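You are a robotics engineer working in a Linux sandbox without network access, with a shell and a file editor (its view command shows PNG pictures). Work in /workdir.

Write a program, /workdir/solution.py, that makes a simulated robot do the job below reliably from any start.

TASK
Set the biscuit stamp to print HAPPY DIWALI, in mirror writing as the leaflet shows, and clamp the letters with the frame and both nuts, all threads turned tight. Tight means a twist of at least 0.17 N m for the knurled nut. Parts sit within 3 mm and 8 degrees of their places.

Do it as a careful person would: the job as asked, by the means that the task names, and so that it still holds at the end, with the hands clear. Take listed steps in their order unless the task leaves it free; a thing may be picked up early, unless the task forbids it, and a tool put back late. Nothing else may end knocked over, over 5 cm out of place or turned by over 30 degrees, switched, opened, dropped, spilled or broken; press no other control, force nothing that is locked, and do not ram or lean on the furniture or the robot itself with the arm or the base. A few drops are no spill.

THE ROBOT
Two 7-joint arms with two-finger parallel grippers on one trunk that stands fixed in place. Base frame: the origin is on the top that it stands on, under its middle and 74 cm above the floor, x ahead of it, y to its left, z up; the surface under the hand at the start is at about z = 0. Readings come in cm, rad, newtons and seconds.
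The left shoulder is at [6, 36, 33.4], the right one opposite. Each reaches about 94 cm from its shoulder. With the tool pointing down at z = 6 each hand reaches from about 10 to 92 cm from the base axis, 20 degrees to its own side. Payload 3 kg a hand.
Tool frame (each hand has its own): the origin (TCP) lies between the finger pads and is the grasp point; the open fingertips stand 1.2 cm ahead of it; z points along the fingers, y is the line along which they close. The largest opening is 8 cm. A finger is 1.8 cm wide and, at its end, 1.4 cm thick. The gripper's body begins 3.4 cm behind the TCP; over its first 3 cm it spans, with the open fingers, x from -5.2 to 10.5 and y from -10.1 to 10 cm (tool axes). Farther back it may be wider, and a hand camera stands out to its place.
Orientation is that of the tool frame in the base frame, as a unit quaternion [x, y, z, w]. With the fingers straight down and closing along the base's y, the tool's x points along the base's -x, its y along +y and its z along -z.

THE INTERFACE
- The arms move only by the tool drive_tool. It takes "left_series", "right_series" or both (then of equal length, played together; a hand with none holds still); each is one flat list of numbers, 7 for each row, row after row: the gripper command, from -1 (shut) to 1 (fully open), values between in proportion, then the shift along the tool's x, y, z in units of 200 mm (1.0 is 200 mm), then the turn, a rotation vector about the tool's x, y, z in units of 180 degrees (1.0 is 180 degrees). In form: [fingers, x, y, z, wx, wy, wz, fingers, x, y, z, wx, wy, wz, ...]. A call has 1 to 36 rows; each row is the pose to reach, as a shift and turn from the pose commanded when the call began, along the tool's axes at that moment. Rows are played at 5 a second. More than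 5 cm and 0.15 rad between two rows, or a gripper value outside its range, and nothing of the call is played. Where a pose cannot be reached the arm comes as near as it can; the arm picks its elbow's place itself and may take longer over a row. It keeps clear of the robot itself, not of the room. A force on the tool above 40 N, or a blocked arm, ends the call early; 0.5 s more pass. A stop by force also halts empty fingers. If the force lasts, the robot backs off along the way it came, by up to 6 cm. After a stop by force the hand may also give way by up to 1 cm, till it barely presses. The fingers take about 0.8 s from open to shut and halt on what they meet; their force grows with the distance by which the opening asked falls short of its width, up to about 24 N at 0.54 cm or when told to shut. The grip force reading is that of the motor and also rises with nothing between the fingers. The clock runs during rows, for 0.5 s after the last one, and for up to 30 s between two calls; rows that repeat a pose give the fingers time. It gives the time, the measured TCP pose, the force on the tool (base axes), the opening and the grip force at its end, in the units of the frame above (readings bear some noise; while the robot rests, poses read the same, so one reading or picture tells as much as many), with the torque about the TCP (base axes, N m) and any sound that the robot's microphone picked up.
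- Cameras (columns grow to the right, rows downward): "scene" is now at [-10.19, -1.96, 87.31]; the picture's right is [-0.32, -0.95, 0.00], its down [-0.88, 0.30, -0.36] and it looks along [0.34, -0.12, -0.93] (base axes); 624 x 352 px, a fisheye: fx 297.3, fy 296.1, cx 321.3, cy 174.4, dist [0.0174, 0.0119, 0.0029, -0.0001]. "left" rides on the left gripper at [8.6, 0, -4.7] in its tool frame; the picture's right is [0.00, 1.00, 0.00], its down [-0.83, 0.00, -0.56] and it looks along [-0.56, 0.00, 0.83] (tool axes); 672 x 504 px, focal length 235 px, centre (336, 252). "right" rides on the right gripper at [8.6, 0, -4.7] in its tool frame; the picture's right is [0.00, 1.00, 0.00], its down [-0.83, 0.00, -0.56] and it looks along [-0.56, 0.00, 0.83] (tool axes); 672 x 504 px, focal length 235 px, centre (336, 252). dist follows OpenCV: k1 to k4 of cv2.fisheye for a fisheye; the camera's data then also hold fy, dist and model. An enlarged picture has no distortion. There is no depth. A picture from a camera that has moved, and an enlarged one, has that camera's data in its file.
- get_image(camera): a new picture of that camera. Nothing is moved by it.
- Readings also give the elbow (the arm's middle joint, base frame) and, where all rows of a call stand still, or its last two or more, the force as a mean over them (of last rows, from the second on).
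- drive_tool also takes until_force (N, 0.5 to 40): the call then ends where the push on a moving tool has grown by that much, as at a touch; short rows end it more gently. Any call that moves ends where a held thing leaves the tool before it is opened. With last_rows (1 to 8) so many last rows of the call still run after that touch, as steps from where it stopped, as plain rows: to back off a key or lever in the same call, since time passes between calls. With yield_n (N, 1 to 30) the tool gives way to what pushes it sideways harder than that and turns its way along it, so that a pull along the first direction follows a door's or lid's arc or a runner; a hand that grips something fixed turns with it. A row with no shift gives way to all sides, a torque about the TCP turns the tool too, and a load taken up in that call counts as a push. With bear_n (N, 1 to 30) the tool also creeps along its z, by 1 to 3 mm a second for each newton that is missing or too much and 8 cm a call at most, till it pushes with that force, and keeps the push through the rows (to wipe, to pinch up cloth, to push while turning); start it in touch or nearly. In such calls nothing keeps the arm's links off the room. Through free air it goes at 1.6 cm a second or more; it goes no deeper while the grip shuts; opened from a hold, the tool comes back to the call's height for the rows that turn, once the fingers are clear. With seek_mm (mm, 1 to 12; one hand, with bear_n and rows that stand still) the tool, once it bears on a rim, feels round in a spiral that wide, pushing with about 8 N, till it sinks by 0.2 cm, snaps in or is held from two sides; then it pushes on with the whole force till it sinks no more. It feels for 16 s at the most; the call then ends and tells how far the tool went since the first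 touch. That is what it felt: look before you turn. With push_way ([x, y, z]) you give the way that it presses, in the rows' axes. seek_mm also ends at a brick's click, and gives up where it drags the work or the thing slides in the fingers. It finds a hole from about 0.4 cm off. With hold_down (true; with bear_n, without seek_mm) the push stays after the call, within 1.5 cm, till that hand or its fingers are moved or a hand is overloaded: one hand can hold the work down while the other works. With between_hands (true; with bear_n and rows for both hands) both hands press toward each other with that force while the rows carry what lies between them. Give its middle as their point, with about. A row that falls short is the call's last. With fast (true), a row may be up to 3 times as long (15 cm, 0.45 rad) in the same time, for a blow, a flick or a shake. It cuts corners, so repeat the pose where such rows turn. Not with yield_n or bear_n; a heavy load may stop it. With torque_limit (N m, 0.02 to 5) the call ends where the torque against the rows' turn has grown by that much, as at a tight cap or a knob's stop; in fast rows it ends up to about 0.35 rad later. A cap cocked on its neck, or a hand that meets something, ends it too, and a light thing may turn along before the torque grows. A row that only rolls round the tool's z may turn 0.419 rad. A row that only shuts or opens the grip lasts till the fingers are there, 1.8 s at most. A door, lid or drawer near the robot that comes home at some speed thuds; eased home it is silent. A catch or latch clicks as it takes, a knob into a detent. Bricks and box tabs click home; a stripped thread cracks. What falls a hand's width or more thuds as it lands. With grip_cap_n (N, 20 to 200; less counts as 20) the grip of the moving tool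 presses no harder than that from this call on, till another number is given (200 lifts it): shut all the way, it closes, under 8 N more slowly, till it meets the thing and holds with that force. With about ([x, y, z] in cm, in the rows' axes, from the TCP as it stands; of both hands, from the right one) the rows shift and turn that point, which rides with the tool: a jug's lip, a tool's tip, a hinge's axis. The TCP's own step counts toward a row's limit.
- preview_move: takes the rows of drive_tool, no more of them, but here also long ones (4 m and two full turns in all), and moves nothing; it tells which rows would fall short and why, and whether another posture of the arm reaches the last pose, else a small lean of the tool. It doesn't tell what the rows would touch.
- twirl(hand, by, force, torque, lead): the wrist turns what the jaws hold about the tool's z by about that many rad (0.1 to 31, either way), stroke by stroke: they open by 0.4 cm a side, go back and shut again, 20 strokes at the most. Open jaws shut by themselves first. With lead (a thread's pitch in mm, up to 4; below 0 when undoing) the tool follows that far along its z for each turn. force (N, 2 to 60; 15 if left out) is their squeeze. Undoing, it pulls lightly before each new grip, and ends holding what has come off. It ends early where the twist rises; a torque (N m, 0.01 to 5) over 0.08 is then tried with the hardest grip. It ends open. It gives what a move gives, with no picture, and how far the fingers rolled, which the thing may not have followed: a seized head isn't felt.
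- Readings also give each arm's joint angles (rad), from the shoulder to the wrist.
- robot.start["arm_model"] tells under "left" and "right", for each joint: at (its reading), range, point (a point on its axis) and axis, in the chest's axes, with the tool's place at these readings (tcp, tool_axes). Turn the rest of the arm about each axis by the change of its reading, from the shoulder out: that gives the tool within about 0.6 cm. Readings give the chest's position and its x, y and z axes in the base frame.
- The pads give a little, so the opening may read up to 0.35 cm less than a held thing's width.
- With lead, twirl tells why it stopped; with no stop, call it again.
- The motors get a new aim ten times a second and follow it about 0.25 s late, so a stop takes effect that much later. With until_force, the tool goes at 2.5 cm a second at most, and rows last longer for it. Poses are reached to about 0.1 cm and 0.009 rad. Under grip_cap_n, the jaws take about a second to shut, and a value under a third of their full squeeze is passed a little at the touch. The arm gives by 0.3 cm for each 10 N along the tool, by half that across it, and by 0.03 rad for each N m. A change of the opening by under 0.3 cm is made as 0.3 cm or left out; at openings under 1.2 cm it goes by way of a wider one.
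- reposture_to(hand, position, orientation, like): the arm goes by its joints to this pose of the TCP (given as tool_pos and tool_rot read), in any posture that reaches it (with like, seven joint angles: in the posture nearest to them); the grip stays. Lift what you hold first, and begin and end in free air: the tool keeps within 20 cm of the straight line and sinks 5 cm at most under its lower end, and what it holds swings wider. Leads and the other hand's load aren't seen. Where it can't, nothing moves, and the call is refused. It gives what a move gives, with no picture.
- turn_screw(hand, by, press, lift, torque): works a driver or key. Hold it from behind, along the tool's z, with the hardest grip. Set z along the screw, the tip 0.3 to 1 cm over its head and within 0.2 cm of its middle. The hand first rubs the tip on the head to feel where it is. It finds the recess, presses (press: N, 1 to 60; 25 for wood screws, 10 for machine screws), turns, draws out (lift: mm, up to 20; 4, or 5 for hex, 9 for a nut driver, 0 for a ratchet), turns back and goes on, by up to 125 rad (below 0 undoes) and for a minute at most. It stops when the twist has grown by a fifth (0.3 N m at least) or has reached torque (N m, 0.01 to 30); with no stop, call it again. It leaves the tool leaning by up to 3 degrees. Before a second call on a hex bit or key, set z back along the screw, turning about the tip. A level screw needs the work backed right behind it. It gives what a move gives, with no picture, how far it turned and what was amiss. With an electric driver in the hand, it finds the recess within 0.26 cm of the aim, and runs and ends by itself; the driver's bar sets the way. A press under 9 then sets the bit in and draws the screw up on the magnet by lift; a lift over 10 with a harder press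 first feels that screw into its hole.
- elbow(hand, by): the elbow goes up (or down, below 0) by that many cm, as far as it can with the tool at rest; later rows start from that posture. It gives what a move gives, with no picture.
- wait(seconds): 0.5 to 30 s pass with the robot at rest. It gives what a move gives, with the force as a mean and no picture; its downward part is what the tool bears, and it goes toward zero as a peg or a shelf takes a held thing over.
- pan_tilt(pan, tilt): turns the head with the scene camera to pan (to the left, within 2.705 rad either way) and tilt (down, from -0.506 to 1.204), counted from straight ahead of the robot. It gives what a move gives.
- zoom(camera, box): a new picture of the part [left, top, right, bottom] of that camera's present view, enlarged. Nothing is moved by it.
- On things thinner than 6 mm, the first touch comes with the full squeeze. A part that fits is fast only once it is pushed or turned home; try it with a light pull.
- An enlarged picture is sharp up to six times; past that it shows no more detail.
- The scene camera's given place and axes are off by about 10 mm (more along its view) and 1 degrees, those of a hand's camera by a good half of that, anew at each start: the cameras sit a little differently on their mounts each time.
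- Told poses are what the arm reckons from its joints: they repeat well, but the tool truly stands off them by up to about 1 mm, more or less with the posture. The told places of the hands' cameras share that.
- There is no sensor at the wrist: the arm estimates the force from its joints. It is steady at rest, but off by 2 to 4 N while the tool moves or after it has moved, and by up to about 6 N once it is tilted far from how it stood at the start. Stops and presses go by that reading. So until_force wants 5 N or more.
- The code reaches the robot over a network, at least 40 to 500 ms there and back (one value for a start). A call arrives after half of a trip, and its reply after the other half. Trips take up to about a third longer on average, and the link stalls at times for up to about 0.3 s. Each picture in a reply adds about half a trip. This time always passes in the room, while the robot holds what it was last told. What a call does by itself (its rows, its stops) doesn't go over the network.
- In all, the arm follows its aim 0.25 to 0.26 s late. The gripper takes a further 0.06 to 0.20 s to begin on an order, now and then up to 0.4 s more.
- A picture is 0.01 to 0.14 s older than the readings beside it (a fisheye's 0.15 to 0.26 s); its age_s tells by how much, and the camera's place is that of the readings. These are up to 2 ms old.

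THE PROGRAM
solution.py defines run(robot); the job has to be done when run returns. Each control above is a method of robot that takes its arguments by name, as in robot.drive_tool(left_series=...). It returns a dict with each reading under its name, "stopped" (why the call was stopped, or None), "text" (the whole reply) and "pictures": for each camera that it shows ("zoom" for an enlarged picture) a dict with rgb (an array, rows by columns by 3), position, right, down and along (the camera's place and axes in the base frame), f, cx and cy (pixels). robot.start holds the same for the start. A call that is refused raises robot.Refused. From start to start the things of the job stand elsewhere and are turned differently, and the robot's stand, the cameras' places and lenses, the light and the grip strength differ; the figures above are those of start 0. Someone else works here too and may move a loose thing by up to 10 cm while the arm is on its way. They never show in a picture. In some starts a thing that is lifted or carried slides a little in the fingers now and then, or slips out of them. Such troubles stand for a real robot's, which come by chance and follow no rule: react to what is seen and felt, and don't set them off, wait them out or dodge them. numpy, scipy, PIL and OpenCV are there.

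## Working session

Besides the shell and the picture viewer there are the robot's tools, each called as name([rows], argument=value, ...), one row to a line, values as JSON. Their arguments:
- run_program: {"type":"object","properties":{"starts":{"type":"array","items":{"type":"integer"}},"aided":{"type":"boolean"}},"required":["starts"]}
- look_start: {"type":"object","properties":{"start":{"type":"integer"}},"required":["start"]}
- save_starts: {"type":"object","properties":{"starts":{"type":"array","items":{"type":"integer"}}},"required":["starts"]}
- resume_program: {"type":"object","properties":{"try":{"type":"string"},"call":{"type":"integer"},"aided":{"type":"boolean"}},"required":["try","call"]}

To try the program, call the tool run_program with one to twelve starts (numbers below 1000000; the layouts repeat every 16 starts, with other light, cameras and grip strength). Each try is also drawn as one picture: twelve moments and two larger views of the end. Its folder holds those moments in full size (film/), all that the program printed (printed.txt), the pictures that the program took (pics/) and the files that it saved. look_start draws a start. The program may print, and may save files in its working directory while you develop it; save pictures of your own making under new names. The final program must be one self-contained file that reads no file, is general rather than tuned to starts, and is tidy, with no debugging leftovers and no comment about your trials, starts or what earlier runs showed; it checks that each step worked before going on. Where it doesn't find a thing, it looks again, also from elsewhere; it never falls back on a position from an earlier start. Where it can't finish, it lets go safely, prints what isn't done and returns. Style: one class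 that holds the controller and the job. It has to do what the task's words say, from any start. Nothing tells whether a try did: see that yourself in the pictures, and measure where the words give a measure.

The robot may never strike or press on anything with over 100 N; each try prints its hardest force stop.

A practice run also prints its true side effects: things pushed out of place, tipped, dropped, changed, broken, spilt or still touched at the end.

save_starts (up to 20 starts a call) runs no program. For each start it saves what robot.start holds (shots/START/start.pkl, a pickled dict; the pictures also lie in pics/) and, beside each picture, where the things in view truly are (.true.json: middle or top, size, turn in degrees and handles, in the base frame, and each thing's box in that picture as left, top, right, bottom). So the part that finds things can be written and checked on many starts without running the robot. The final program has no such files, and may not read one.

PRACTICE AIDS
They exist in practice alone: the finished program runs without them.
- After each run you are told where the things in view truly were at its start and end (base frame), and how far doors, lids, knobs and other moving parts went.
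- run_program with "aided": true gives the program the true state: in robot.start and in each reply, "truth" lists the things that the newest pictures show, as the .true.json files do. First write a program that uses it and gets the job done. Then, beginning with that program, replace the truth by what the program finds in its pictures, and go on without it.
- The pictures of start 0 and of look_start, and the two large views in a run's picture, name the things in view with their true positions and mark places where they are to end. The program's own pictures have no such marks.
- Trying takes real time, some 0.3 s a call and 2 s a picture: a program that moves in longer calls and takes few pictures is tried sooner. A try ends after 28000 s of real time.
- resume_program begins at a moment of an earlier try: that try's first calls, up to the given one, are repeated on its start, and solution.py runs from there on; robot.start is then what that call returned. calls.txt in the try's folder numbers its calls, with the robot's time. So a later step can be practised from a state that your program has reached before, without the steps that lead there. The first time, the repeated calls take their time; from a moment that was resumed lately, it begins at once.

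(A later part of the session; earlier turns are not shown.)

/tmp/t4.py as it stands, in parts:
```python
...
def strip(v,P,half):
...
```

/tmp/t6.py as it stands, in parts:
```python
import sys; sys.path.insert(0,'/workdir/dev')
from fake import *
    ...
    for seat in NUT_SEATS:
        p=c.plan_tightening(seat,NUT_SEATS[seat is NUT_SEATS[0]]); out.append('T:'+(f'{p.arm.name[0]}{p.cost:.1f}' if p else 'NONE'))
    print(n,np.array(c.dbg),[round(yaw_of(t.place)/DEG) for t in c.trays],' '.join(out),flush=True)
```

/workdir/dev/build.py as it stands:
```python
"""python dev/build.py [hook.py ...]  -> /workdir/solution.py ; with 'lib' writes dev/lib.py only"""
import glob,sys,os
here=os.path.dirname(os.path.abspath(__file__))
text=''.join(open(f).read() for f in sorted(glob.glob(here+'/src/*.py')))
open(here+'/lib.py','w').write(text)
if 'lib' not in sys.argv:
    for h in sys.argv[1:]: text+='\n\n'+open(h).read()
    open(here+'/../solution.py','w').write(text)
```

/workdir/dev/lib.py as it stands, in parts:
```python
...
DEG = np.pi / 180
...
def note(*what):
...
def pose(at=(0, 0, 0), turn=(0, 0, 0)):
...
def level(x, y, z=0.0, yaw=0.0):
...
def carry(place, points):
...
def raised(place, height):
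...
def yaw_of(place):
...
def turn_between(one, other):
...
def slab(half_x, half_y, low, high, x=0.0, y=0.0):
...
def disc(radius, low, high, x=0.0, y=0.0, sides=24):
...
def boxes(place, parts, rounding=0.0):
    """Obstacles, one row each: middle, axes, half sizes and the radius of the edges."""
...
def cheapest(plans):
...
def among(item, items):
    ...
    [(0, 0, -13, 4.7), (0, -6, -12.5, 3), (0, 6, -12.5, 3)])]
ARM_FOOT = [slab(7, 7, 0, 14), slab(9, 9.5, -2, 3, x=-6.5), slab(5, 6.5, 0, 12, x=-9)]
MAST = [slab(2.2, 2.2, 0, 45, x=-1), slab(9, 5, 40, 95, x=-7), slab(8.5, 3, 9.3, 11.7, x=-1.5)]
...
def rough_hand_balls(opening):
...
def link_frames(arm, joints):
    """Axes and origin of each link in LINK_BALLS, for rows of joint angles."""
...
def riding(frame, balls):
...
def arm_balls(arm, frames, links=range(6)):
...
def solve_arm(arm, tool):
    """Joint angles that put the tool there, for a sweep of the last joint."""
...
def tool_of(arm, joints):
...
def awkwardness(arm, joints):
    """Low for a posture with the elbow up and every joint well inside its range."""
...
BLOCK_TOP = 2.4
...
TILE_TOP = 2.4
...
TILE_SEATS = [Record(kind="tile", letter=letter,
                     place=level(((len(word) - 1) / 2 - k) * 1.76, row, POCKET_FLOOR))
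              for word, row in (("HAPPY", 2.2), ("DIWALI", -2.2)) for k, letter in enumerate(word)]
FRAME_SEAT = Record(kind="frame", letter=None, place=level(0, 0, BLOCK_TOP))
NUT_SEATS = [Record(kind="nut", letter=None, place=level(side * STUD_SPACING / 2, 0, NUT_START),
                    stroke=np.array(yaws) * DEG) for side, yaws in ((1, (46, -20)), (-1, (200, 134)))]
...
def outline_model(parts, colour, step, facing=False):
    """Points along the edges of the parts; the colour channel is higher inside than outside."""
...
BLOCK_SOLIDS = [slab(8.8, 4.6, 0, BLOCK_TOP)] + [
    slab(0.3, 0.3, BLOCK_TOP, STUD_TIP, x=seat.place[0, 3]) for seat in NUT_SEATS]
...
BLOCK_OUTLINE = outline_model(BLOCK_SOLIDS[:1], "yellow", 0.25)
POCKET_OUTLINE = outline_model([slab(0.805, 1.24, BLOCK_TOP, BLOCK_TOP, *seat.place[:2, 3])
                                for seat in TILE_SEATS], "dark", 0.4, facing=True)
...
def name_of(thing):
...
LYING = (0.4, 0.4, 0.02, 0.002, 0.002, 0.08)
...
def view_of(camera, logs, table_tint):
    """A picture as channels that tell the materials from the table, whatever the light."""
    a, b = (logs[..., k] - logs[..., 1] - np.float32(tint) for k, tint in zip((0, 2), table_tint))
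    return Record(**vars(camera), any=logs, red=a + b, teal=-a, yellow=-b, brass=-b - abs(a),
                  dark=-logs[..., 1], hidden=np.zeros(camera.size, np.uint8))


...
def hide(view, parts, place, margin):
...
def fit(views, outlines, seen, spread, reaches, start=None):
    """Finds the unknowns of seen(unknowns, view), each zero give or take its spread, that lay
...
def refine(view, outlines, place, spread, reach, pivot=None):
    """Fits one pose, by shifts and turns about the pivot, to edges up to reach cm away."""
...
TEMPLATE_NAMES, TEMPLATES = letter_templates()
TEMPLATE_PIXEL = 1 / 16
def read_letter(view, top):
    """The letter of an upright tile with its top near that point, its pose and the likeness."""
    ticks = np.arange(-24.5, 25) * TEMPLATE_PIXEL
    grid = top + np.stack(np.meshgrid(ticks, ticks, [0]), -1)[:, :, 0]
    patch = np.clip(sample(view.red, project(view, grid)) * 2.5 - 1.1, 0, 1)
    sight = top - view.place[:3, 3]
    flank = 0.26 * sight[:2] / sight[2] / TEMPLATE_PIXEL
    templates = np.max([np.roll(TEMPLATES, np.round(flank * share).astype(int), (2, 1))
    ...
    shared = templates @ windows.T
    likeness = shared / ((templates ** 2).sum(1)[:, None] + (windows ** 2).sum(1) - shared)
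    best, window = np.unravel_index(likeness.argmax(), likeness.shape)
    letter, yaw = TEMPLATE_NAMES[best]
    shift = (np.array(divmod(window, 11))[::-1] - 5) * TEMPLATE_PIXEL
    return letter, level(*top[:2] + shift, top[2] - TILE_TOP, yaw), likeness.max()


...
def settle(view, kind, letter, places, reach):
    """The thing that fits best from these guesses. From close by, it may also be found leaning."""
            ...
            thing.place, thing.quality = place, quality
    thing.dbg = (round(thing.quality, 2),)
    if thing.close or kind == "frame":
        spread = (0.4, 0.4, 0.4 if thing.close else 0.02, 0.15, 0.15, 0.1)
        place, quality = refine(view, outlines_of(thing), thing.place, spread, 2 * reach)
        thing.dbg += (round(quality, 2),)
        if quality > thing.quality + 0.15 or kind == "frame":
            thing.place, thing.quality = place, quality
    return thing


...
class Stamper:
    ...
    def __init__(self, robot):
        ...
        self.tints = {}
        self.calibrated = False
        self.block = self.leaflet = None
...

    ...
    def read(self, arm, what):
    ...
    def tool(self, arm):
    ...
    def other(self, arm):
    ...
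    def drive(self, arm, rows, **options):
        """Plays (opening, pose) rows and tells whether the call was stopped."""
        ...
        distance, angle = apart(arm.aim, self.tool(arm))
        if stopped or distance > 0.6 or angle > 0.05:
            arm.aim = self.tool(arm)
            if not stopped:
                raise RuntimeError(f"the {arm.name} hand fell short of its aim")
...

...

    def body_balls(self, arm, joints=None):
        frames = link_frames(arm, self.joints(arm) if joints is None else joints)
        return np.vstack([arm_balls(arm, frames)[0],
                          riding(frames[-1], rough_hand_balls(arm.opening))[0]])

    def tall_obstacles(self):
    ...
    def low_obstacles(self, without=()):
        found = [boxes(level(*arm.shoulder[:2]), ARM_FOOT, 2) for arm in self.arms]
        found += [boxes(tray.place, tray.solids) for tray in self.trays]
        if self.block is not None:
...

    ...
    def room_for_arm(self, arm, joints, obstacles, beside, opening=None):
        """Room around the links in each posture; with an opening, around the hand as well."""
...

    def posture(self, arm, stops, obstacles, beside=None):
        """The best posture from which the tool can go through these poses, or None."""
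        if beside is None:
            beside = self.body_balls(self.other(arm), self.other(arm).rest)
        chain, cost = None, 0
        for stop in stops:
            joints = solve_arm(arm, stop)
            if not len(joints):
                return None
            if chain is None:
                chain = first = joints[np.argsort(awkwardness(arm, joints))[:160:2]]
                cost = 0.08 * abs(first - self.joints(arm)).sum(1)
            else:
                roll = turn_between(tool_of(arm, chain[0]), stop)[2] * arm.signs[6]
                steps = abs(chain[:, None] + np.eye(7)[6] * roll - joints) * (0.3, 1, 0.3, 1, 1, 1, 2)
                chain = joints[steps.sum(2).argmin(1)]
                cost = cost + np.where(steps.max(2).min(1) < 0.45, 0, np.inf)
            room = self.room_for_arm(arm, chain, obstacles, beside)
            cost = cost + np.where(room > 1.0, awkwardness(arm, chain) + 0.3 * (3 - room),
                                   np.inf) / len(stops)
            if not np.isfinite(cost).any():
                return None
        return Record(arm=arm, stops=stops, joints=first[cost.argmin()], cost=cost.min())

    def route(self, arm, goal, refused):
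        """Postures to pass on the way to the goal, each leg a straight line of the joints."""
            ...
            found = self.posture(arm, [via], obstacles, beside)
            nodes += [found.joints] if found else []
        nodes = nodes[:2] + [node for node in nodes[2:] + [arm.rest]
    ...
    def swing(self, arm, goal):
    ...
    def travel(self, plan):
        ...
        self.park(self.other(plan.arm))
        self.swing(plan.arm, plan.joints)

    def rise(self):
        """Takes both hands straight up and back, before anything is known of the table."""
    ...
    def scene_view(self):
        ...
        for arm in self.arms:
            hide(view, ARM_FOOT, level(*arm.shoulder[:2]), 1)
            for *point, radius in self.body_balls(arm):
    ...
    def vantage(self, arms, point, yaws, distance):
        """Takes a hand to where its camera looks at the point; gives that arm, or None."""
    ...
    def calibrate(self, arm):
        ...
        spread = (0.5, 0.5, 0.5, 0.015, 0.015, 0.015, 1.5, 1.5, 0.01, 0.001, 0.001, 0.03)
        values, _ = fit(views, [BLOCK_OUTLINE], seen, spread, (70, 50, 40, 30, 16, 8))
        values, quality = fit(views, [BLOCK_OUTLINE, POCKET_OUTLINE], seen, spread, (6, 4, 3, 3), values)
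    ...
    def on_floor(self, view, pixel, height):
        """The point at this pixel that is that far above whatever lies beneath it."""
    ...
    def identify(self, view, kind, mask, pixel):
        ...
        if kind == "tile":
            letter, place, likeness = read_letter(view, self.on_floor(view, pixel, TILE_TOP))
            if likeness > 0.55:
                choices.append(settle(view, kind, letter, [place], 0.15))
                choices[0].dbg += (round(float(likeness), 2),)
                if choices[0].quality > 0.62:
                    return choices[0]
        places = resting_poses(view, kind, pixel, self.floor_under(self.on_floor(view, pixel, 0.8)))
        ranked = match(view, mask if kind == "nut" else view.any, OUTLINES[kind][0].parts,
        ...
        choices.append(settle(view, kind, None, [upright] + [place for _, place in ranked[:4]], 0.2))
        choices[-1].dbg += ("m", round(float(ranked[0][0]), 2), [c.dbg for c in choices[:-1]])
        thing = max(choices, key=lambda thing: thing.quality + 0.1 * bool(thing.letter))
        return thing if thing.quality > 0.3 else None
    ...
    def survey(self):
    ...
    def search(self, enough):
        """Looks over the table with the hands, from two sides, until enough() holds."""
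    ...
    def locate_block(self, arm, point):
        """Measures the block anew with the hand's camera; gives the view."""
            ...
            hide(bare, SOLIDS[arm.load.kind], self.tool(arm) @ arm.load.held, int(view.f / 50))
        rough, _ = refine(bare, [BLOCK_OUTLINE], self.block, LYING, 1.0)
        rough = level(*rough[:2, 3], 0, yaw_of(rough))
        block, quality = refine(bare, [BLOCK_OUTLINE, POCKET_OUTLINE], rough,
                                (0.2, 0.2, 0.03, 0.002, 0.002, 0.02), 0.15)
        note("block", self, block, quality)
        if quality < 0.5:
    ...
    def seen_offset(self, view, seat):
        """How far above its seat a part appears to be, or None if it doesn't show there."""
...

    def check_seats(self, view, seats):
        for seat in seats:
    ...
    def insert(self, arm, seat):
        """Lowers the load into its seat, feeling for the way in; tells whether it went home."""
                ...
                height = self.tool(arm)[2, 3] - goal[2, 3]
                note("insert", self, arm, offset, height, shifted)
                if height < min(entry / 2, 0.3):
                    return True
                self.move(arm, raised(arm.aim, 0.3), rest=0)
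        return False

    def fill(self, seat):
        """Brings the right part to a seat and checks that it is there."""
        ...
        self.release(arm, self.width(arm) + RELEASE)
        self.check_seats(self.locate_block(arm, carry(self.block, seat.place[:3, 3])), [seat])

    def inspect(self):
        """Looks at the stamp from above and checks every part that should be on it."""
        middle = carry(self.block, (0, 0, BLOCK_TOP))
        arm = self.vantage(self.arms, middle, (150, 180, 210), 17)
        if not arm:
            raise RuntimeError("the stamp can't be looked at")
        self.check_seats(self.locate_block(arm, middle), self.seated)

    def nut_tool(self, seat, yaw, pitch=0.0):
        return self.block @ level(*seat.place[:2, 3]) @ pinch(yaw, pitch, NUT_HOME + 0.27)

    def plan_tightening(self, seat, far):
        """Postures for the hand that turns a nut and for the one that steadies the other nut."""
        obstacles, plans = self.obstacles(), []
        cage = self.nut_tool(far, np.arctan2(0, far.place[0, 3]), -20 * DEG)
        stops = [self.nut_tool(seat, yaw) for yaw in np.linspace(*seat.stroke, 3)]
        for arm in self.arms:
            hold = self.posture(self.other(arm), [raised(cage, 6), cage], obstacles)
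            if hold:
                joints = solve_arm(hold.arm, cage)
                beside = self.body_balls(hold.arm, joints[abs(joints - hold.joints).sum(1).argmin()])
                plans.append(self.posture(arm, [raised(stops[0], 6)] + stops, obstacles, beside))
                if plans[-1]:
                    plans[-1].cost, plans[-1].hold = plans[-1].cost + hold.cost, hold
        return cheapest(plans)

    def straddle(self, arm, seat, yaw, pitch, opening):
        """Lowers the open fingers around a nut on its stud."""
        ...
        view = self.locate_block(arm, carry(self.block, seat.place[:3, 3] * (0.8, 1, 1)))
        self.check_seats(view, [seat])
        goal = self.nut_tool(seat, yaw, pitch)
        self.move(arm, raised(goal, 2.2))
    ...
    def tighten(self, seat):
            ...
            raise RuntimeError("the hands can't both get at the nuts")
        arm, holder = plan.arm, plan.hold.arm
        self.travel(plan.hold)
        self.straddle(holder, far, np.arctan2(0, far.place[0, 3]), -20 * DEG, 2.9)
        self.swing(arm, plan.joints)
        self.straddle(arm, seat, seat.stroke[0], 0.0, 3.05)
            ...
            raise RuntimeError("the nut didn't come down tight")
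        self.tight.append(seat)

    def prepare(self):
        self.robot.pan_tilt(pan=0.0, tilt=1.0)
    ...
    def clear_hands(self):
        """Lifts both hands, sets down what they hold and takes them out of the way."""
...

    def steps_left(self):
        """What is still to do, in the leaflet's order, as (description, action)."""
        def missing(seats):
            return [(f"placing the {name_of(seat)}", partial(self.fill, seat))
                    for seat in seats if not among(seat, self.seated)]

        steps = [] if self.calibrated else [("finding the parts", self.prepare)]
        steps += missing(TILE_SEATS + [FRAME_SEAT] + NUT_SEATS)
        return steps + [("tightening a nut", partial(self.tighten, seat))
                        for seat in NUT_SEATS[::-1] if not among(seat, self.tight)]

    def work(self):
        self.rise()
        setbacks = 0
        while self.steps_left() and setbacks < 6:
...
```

View /tmp/m.png

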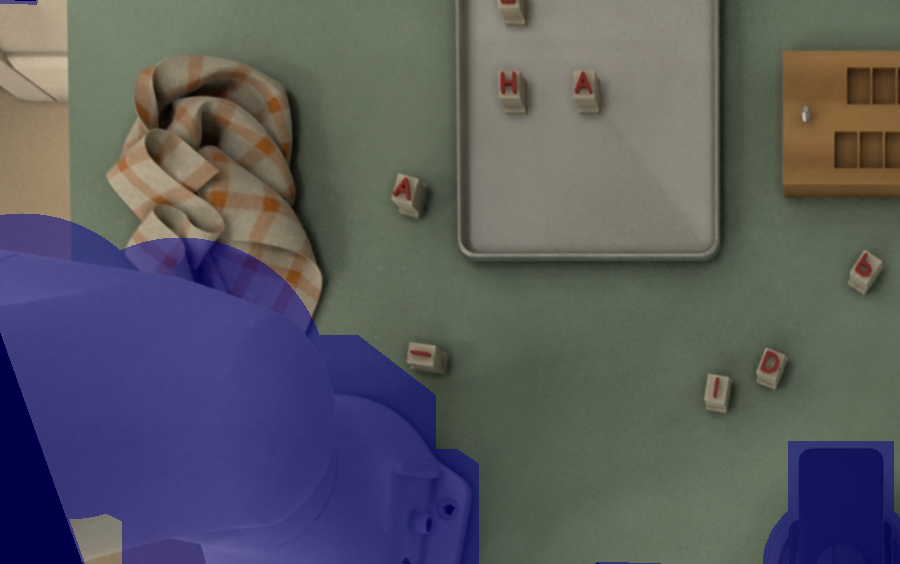

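```bash
cd /workdir; cat > dev/ed.py <<'E'
import glob
def sub(old,new,count=1):
    hits=[f for f in sorted(glob.glob('/workdir/dev/src/*.py')) if old in open(f).read()]
    assert len(hits)==1,(hits,old)
    s=open(hits[0]).read(); assert s.count(old)==count,(s.count(old),old)
    open(hits[0],'w').write(s.replace(old,new))
def method(name,new,indent='    '):
    """replaces a whole def"""
    import re
    hits=[f for f in sorted(glob.glob('/workdir/dev/src/*.py')) if f'\n{indent}def {name}(' in open(f).read()]
    assert len(hits)==1,(hits,name)
    s=open(hits[0]).read(); a=s.index(f'\n{indent}def {name}(')+1
    m=re.search(r'\n+(?=(%s)?[^\s)])'%indent if indent else r'\n+(?=[^\s)])',s[a+5:])
    b=a+5+m.start() if m else len(s.rstrip('\n'))
    open(hits[0],'w').write(s[:a]+new.strip('\n')+s[b:])
E
cat > /tmp/e1.py <<'E'
import sys; sys.path.insert(0,'/workdir/dev')
from ed import *
sub('''ARM_FOOT = [slab(7, 7, 0, 14), slab(9, 9.5, -2, 3, x=-6.5), slab(5, 6.5, 0, 12, x=-9)]''',
'''ARM_POST = [disc(7, -7, 19)]
ARM_FOOT = [slab(8, 9.5, -2, 3, x=-7.5), slab(6, 6.5, 0, 12, x=-8)]''')
sub('''        found = [boxes(level(*arm.shoulder[:2]), ARM_FOOT, 2) for arm in self.arms]
''','''        found = [boxes(level(*arm.shoulder[:2]), parts, rounding) for arm in self.arms
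                 for parts, rounding in ((ARM_POST, 7), (ARM_FOOT, 2))]
''')
sub('''hide(view, ARM_FOOT, level(*arm.shoulder[:2]), 1)''','''hide(view, ARM_POST + ARM_FOOT, level(*arm.shoulder[:2]), 1)''')
sub('''    """The letter of an upright tile with its top near that point, its pose and the likeness."""''',
'''    """The likeliest letters of an upright tile with its top near that point, each with its pose."""''')
sub('''    best, window = np.unravel_index(likeness.argmax(), likeness.shape)
    letter, yaw = TEMPLATE_NAMES[best]
    shift = (np.array(divmod(window, 11))[::-1] - 5) * TEMPLATE_PIXEL
    return letter, level(*top[:2] + shift, top[2] - TILE_TOP, yaw), likeness.max()
''','''    readings = {}
    for best in np.argsort(-likeness.max(1)):
        if likeness[best].max() > max(0.55, likeness.max() - 0.1):
            letter, yaw = TEMPLATE_NAMES[best]
            shift = (np.array(divmod(likeness[best].argmax(), 11))[::-1] - 5) * TEMPLATE_PIXEL
            readings.setdefault(letter, (level(*top[:2] + shift, top[2] - TILE_TOP, yaw),
                                         likeness[best].max() - likeness.max()))
    return readings
''')
sub('''            letter, place, likeness = read_letter(view, self.on_floor(view, pixel, TILE_TOP))
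            if likeness > 0.55:
                choices.append(settle(view, kind, letter, [place], 0.15))
                choices[0].dbg += (round(float(likeness), 2),)
                if choices[0].quality > 0.62:
                    return choices[0]
''','''            top = self.on_floor(view, pixel, TILE_TOP)
            for letter, (place, doubt) in read_letter(view, top).items():
                choices.append(settle(view, kind, letter, [place], 0.15))
                choices[-1].quality += 2 * doubt
            if any(thing.quality > 0.62 for thing in choices):
                return max(choices, key=lambda thing: thing.quality)
''')
sub('''        choices[-1].dbg += ("m", round(float(ranked[0][0]), 2), [c.dbg for c in choices[:-1]])
''','')
sub('''    thing.dbg = (round(thing.quality, 2),)
''','')
sub('''        thing.dbg += (round(quality, 2),)
''','')
method('posture','''
    def posture(self, arm, stops, obstacles, beside=None):
        """The best postures in which the tool can go through these poses, or None."""
        if beside is None:
            beside = self.body_balls(self.other(arm), self.other(arm).rest)
        chain, cost = [], 0.03 * max(-stops[0][1, 3] * np.sign(arm.shoulder[1]), 0)
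        for stop in stops:
            joints = solve_arm(arm, stop)
            if not len(joints):
                return None
            if not chain:
                chain.append(joints[np.argsort(awkwardness(arm, joints))[:160:2]])
                cost += 0.08 * abs(chain[0] - self.joints(arm)).sum(1)
            else:
                roll = turn_between(tool_of(arm, chain[-1][0]), stop)[2] * arm.signs[6]
                steps = abs(chain[-1][:, None] + np.eye(7)[6] * roll - joints) * (0.3, 1, 0.3, 1, 1, 1, 2)
                chain.append(joints[steps.sum(2).argmin(1)])
                cost += np.where(steps.max(2).min(1) < 0.45, 0, np.inf)
            room = self.room_for_arm(arm, chain[-1], obstacles, beside)
            cost += np.where(room > 1.0, awkwardness(arm, chain[-1]) + 0.3 * (3 - room),
                             np.inf) / len(stops)
            if not np.isfinite(cost).any():
                return None
        return Record(arm=arm, stops=stops, joints=np.array(chain)[:, cost.argmin()], cost=cost.min())
''')
sub('nodes += [found.joints] if found else []','nodes += [found.joints[0]] if found else []')
sub('self.swing(plan.arm, plan.joints)','self.swing(plan.arm, plan.joints[0])')
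sub('self.swing(arm, plan.joints)','self.swing(arm, plan.joints[0])')
method('body_balls','''
    def body_balls(self, arm, joints=None):
        frames = link_frames(arm, self.joints(arm) if joints is None else joints)
        return np.vstack([*arm_balls(arm, frames), *riding(frames[-1], rough_hand_balls(arm.opening))])
''')
method('plan_tightening','''
    def plan_tightening(self, seat, far):
        """Postures for the hand that turns a nut and for the one that steadies the other nut."""
        obstacles, plans = self.obstacles(), []
        cage = self.nut_tool(far, np.arctan2(0, far.place[0, 3]), -20 * DEG)
        sweep = [self.nut_tool(seat, yaw) for yaw in np.linspace(*seat.stroke, 3)]
        for arm, order in product(self.arms, (1, -1)):
            jobs = [(arm, [raised(sweep[0], 6)] + sweep), (self.other(arm), [raised(cage, 6), cage])]
            first, second = jobs[::order]
            first = self.posture(*first, obstacles)
            second = first and self.posture(*second, obstacles, self.body_balls(first.arm, first.joints))
            if second:
                turn, hold = [first, second][::order]
                plans.append(Record(turn=turn, hold=hold, cost=turn.cost + hold.cost))
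        return cheapest(plans)
''')
sub('arm, holder = plan.arm, plan.hold.arm','arm, holder = plan.turn.arm, plan.hold.arm')
sub('self.swing(arm, plan.joints[0])','self.swing(arm, plan.turn.joints[0])')
sub('''dark=-logs[..., 1], hidden''','''wood=np.minimum(a - b, 0.35), dark=-logs[..., 1], hidden''')
sub('''POCKET_OUTLINE = ''','''ROUGH_BLOCK_OUTLINE = outline_model(BLOCK_SOLIDS[:1], "wood", 0.5)
POCKET_OUTLINE = ''')
sub('''        rough, _ = refine(bare, [BLOCK_OUTLINE], self.block, LYING, 1.0)
        rough = level(*rough[:2, 3], 0, yaw_of(rough))
        block, quality = refine(bare, [BLOCK_OUTLINE, POCKET_OUTLINE], rough,
                                (0.2, 0.2, 0.03, 0.002, 0.002, 0.02), 0.15)
''','''        rough, _ = refine(bare, [ROUGH_BLOCK_OUTLINE], self.block, LYING, 1.2)
        block, quality = max((refine(bare, [BLOCK_OUTLINE, POCKET_OUTLINE],
                                     level(*guess[:2, 3], 0, yaw_of(guess)),
                                     (0.2, 0.2, 0.03, 0.002, 0.002, 0.02), 0.15)
                              for guess in (self.block, rough)), key=lambda entry: entry[1])
''')
sub('values, _ = fit(views, [BLOCK_OUTLINE], seen, spread, (70, 50, 40, 30, 16, 8))','values, _ = fit(views, [ROUGH_BLOCK_OUTLINE], seen, spread, (70, 50, 40, 30, 16, 8))')
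sub('''                note("insert", self, arm, offset, height, shifted)
''','''                note("insert", self, arm, offset, height, shifted)
                if height > min(entry / 2, 0.3):
                    self.drive(arm, [(0.0, arm.aim)] * 2, bear_n=6, seek_mm=3, push_way=(-arm.aim[2, :3]).tolist())
                    height = self.tool(arm)[2, 3] - goal[2, 3]
                    note("seek", self.readings["text"][:330])
                    note("insert", self, arm, offset, height, shifted)
''')
sub('''        if stopped or distance > 0.6 or angle > 0.05:
            arm.aim = self.tool(arm)
            if not stopped:''','''        if stopped or distance > 0.6 or angle > 0.05 or "bear_n" in options:
            arm.aim = self.tool(arm)
            if not stopped and "bear_n" not in options:''')
E
python /tmp/e1.py; sed -i 's/p.arm.name\[0\]}{p.cost:.1f}. if p else .NONE/p.turn.arm.name[0]}{p.cost:.1f}'"'"' if p else '"'"'NONE/' /tmp/t6.py; (python /tmp/t6.py 0 1 2 3 4 5 6 7 > /tmp/a.txt 2>&1 &  sleep 1; python /tmp/t6.py 8 9 10 11 12 13 14 15 > /tmp/b.txt 2>&1; wait); cat /tmp/a.txt /tmp/b.txt
```

```text
0 [0.33 0.84 0.61 0.97] [-89, -90] H:r2.1 p-10 A:r1.3 P:r1.3 P:r1.5 Y:l1.2 D:r0.9 I:l1.6 W:l1.2 A:l2.6 p-10 L:l3.2 I:l3.4 p30 frame:l1.7 nut:r1.2 nut:l1.6 T:r0.9 T:l1.0
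1 [0.33 0.78 0.69 0.97] [-90, -91] H:r1.3 A:r1.1 P:r1.9 P:r2.6 Y:l1.6 D:r1.0 I:l1.0 W:r1.7 A:l5.3 p30@[54. 25.] L:l1.0 I:l3.1 p30 frame:l3.7 p-10 nut:l1.5 nut:l1.8 T:r1.1 T:l1.7
2 [0.33 0.83 0.67 0.94] [-89, -90] H:l1.9 A:l1.0 P:l1.1 P:r2.9 p-10 Y:l1.1 D:r2.2 p-10 STAGE@[33. 43.] I:r0.7 W:l2.3 STAGE@[ 25. -27.] A:l1.6 L:r1.8 STAGE@[ 40. -31.] I:r1.3 frame:r0.6 nut:l0.7 nut NOPLAN[ 30. -10.] 6s T:r1.3 T:l0.8
3 [0.34 0.85 0.68 0.98] [90, -90] H:r1.3 A:r1.1 P:r0.8 P:r1.7 Y:l1.6 D:l6.7 p40@[ 49. -15.] I:l0.9 W:r2.4 A:l1.4 L:r0.6 I:l0.8 p-10 STAGE@[46.  2.] frame:l1.5 p10 nut:r0.9 nut:l2.9 p-10 T:r0.9 T:l1.4
4 [0.34 0.83 0.64 0.94] [91, -90] H:l1.8 A:r1.0 P:l0.7 P:r1.4 Y:l1.1 D:l1.2 STAGE@[49. 14.] I:r1.7 W:l1.4 A:l1.6 L:l0.2 STAGE@[48.  9.] I:r3.9 p-10 frame:r0.7 nut:l0.6 nut:r1.6 p10 T:r1.8 T:l1.3
5 [0.35 0.81 0.67 0.95] [87, -91] H:r1.5 A:r0.7 P:l1.3 P:r1.9 Y:l1.2 D:l3.5 p-20 I:r0.5 W:r0.9 A:l1.0 L:r1.0 I:r2.0 frame:l2.6 p9 nut:r1.2 nut:l1.1 T:r1.0 T:l0.9
6 [0.35 0.83 0.68 0.98] [91, -90] H:l2.2 A:l1.3 P:r1.3 P:l2.0 p10 Y:l1.1 D:r2.4 I:r1.0 W:l0.8 A:r2.1 L:r0.8 I:r2.5 frame:l1.8 p-3 nut:l0.9 nut NOPLAN[ 48. -14.] 4s T:r1.4 T:l0.9
7 [0.35 0.82 0.76 0.94] [90, -90] H:r1.8 A:r1.2 P:l1.7 p-10 P:l3.4 p-10 STAGE@[31. 45.] Y:l1.1 D:l0.7 I:r1.3 W:l5.5 p-30@[ 7. -7.] A:r1.7 L:r0.9 I:l4.9 p40@[28. 39.] frame:r0.8 nut:r0.8 nut:r1.3 T:r2.0 T:l1.5
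8 [0.34 0.82 0.8  0.95] [-88, -90] H:r1.3 A:r1.0 P:r0.7 P:r1.0 Y:l1.5 D:l0.8 I:r0.7 W:l1.6 A:r1.1 L:r1.3 I:r0.2 STAGE@[ 48. -10.] frame:r2.0 p8 nut:l1.2 nut:r1.4 T:r0.9 T:l1.1
9 [0.35 0.79 0.76 0.97] [-90, -90] H:r1.5 A:r1.3 P:r1.6 P:l2.7 p20 Y:l1.2 D:r0.7 I:l1.8 p-10 W:l3.8 p-20 STAGE@[ 18. -34.] A:r1.9 L:l0.8 p-10 STAGE@[41.  8.] I:l3.0 p20 frame:l1.9 nut:l1.1 nut MISSING T:r1.5 T:l1.5
10 [0.34 0.82 0.7  0.98] [92, -90] H:l1.8 A:l1.6 P:r1.2 P:l2.2 p10 Y:l1.1 D:r1.4 I:l3.0 W:l1.2 A:r2.4 L:r1.3 I:r3.8 p-20 frame:l1.6 nut:l0.5 nut:r1.2 T:r1.4 T:l0.9
11 [0.35 0.78 0.65 0.98] [-180, -90] H:r1.1 A:l0.9 P:r0.8 P:l0.9 Y:l1.6 D:l1.3 I:r1.0 W:r1.6 STAGE@[ 49. -11.] A:l1.5 L tile MISSING I:r1.4 frame:r0.5 nut:r1.0 nut:r3.2 p10 T:r1.0 T:l1.3
12 [0.31 0.79 0.71 0.97] [90, -90] H:r1.3 A:l1.0 P:r1.3 P:l0.7 Y:l1.5 D:l2.7 p30 I:l1.8 p-10 W:r0.6 A:r1.1 L:r2.7 p-30 STAGE@[ 60. -31.] I:l3.6 p-30 STAGE@[10. -0.] frame:l1.5 p8 nut:r0.8 nut:l1.8 T:r0.9 T:l1.1
13 [0.35 0.83 0.72 0.96] [-90, -90] H:r1.7 A:l0.9 P:r0.7 P:r1.4 Y:l1.2 D:l0.3 STAGE@[44. 19.] I:r1.0 W:l9.2 STAGE@[ 20. -24.] A:r1.3 L:l2.1 p-10 STAGE@[ 17. -30.] I:l0.2 STAGE@[42. 10.] frame:r1.0 nut:l2.4 nut:l4.0 p20 T:r1.5 T:l1.4
14 [0.35 0.84 0.66 0.97] [90, -89] H:r1.3 A:r1.1 P:r0.9 P:r2.2 STAGE@[44. -2.] Y:l1.4 D:r1.7 I:r1.5 W:l1.5 A:r1.7 L:l2.2 I:r5.5 p-20@[15. 29.] frame:r1.0 p-17 nut:l1.3 nut:r1.8 T:r1.7 T:l2.0
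15 [0.31 0.81 0.54 0.96] [91, -90] H:l1.9 A:r1.7 P:r1.0 P:r1.8 Y:l1.1 D:r0.8 I:l0.6 W:r1.4 A:l1.8 L:r1.2 I:l2.6 STAGE@[48. 13.] frame:r0.8 nut:l0.7 nut:l0.9 T:r1.5 T:l0.8
```

```bash
cd /workdir; cat > /tmp/e2.py <<'E'
import sys; sys.path.insert(0,'/workdir/dev')
from ed import *
method('check_seats','''
    def in_place(self, view, seat):
        offset = self.seen_offset(view, seat)
        return offset is not None and offset < 0.25
''')
sub('''        self.check_seats(self.locate_block(arm, carry(self.block, seat.place[:3, 3])), [seat])
''','''        self.lost_at, self.inspected = None, False
        if not self.in_place(self.locate_block(arm, carry(self.block, seat.place[:3, 3])), seat):
            raise RuntimeError(f"the {name_of(seat)} doesn't show in its place")
''')
method('inspect','''
    def inspect(self):
        """Looks at the stamp from above. A part that shows from no side counts as missing."""
        middle, missing = carry(self.block, (0, 0, BLOCK_TOP)), self.seated
        for yaws in ((150, 180, 210), (60, 90, 120), (240, 270, 300)):
            arm = missing and self.vantage(self.arms, middle, yaws, 17)
            if arm:
                view = self.locate_block(arm, middle)
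                missing = [seat for seat in missing if not self.in_place(view, seat)]
        if missing is self.seated and missing:
            raise RuntimeError("the stamp can't be looked at")
        self.seated = [seat for seat in self.seated if not among(seat, missing)]
        self.inspected = True
''')
sub('''        self.check_seats(view, [seat])
''','''        if not self.in_place(view, seat):
            raise RuntimeError("the nut doesn't show on its stud")
''')
sub('''        self.tight.append(seat)
''','''        self.tight.append(seat)
        self.inspected = False
''')
sub("self.calibrated = False","self.calibrated = self.inspected = False")
method('steps_left','''
    def steps_left(self):
        """What is still to do, in the leaflet's order, as (description, action)."""
        def placing(seats):
            return [(f"placing the {name_of(seat)}", partial(self.fill, seat))
                    for seat in seats if not among(seat, self.seated)]

        check = [] if self.inspected else [("checking the stamp", self.inspect)]
        tightening = [("tightening a nut", partial(self.tighten, seat))
                      for seat in NUT_SEATS[::-1] if not among(seat, self.tight)]
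        return ([] if self.calibrated else [("finding the parts", self.prepare)]) + (
            placing(TILE_SEATS) + (check + placing([FRAME_SEAT])) * len(placing([FRAME_SEAT]))
            + placing(NUT_SEATS) + (tightening or check))
''')
method('work','''
    def recover(self):
        self.clear_hands()
        if self.calibrated:
            self.survey()
            if not self.inspected:
                self.inspect()

    def attempt(self, name, action):
        note("step", self, name)
        try:
            action()
            return True
        except (RuntimeError, self.robot.Refused) as trouble:
            print(f"While {name}: {trouble}.")
            return False

    def work(self):
        self.attempt("raising the hands", self.rise)
        setbacks = 0
        while self.steps_left() and setbacks < 6:
            if setbacks:
                self.attempt("sorting things out", self.recover)
            done = all(self.attempt(*step) for step in self.steps_left()[:1])
            setbacks = 0 if done else setbacks + 1
        any(self.attempt("taking the hands away", self.clear_hands) for _ in range(3))
        left = [name for name, _ in self.steps_left()]
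        print("Not done: " + ", ".join(left) + "." if left else "The stamp is set and clamped.")
''')
E
python /tmp/e2.py; cat > /tmp/job1.py <<'E'
def job(c):
    c.rise()
    for k in range(6):
        name, action = c.steps_left()[0]
        note('step', c, name); action()
    note('step', c, 'end')
E
python dev/build.py dev/hook.py /tmp/job1.py; python -c "import solution"
```

```text
(no output)
```

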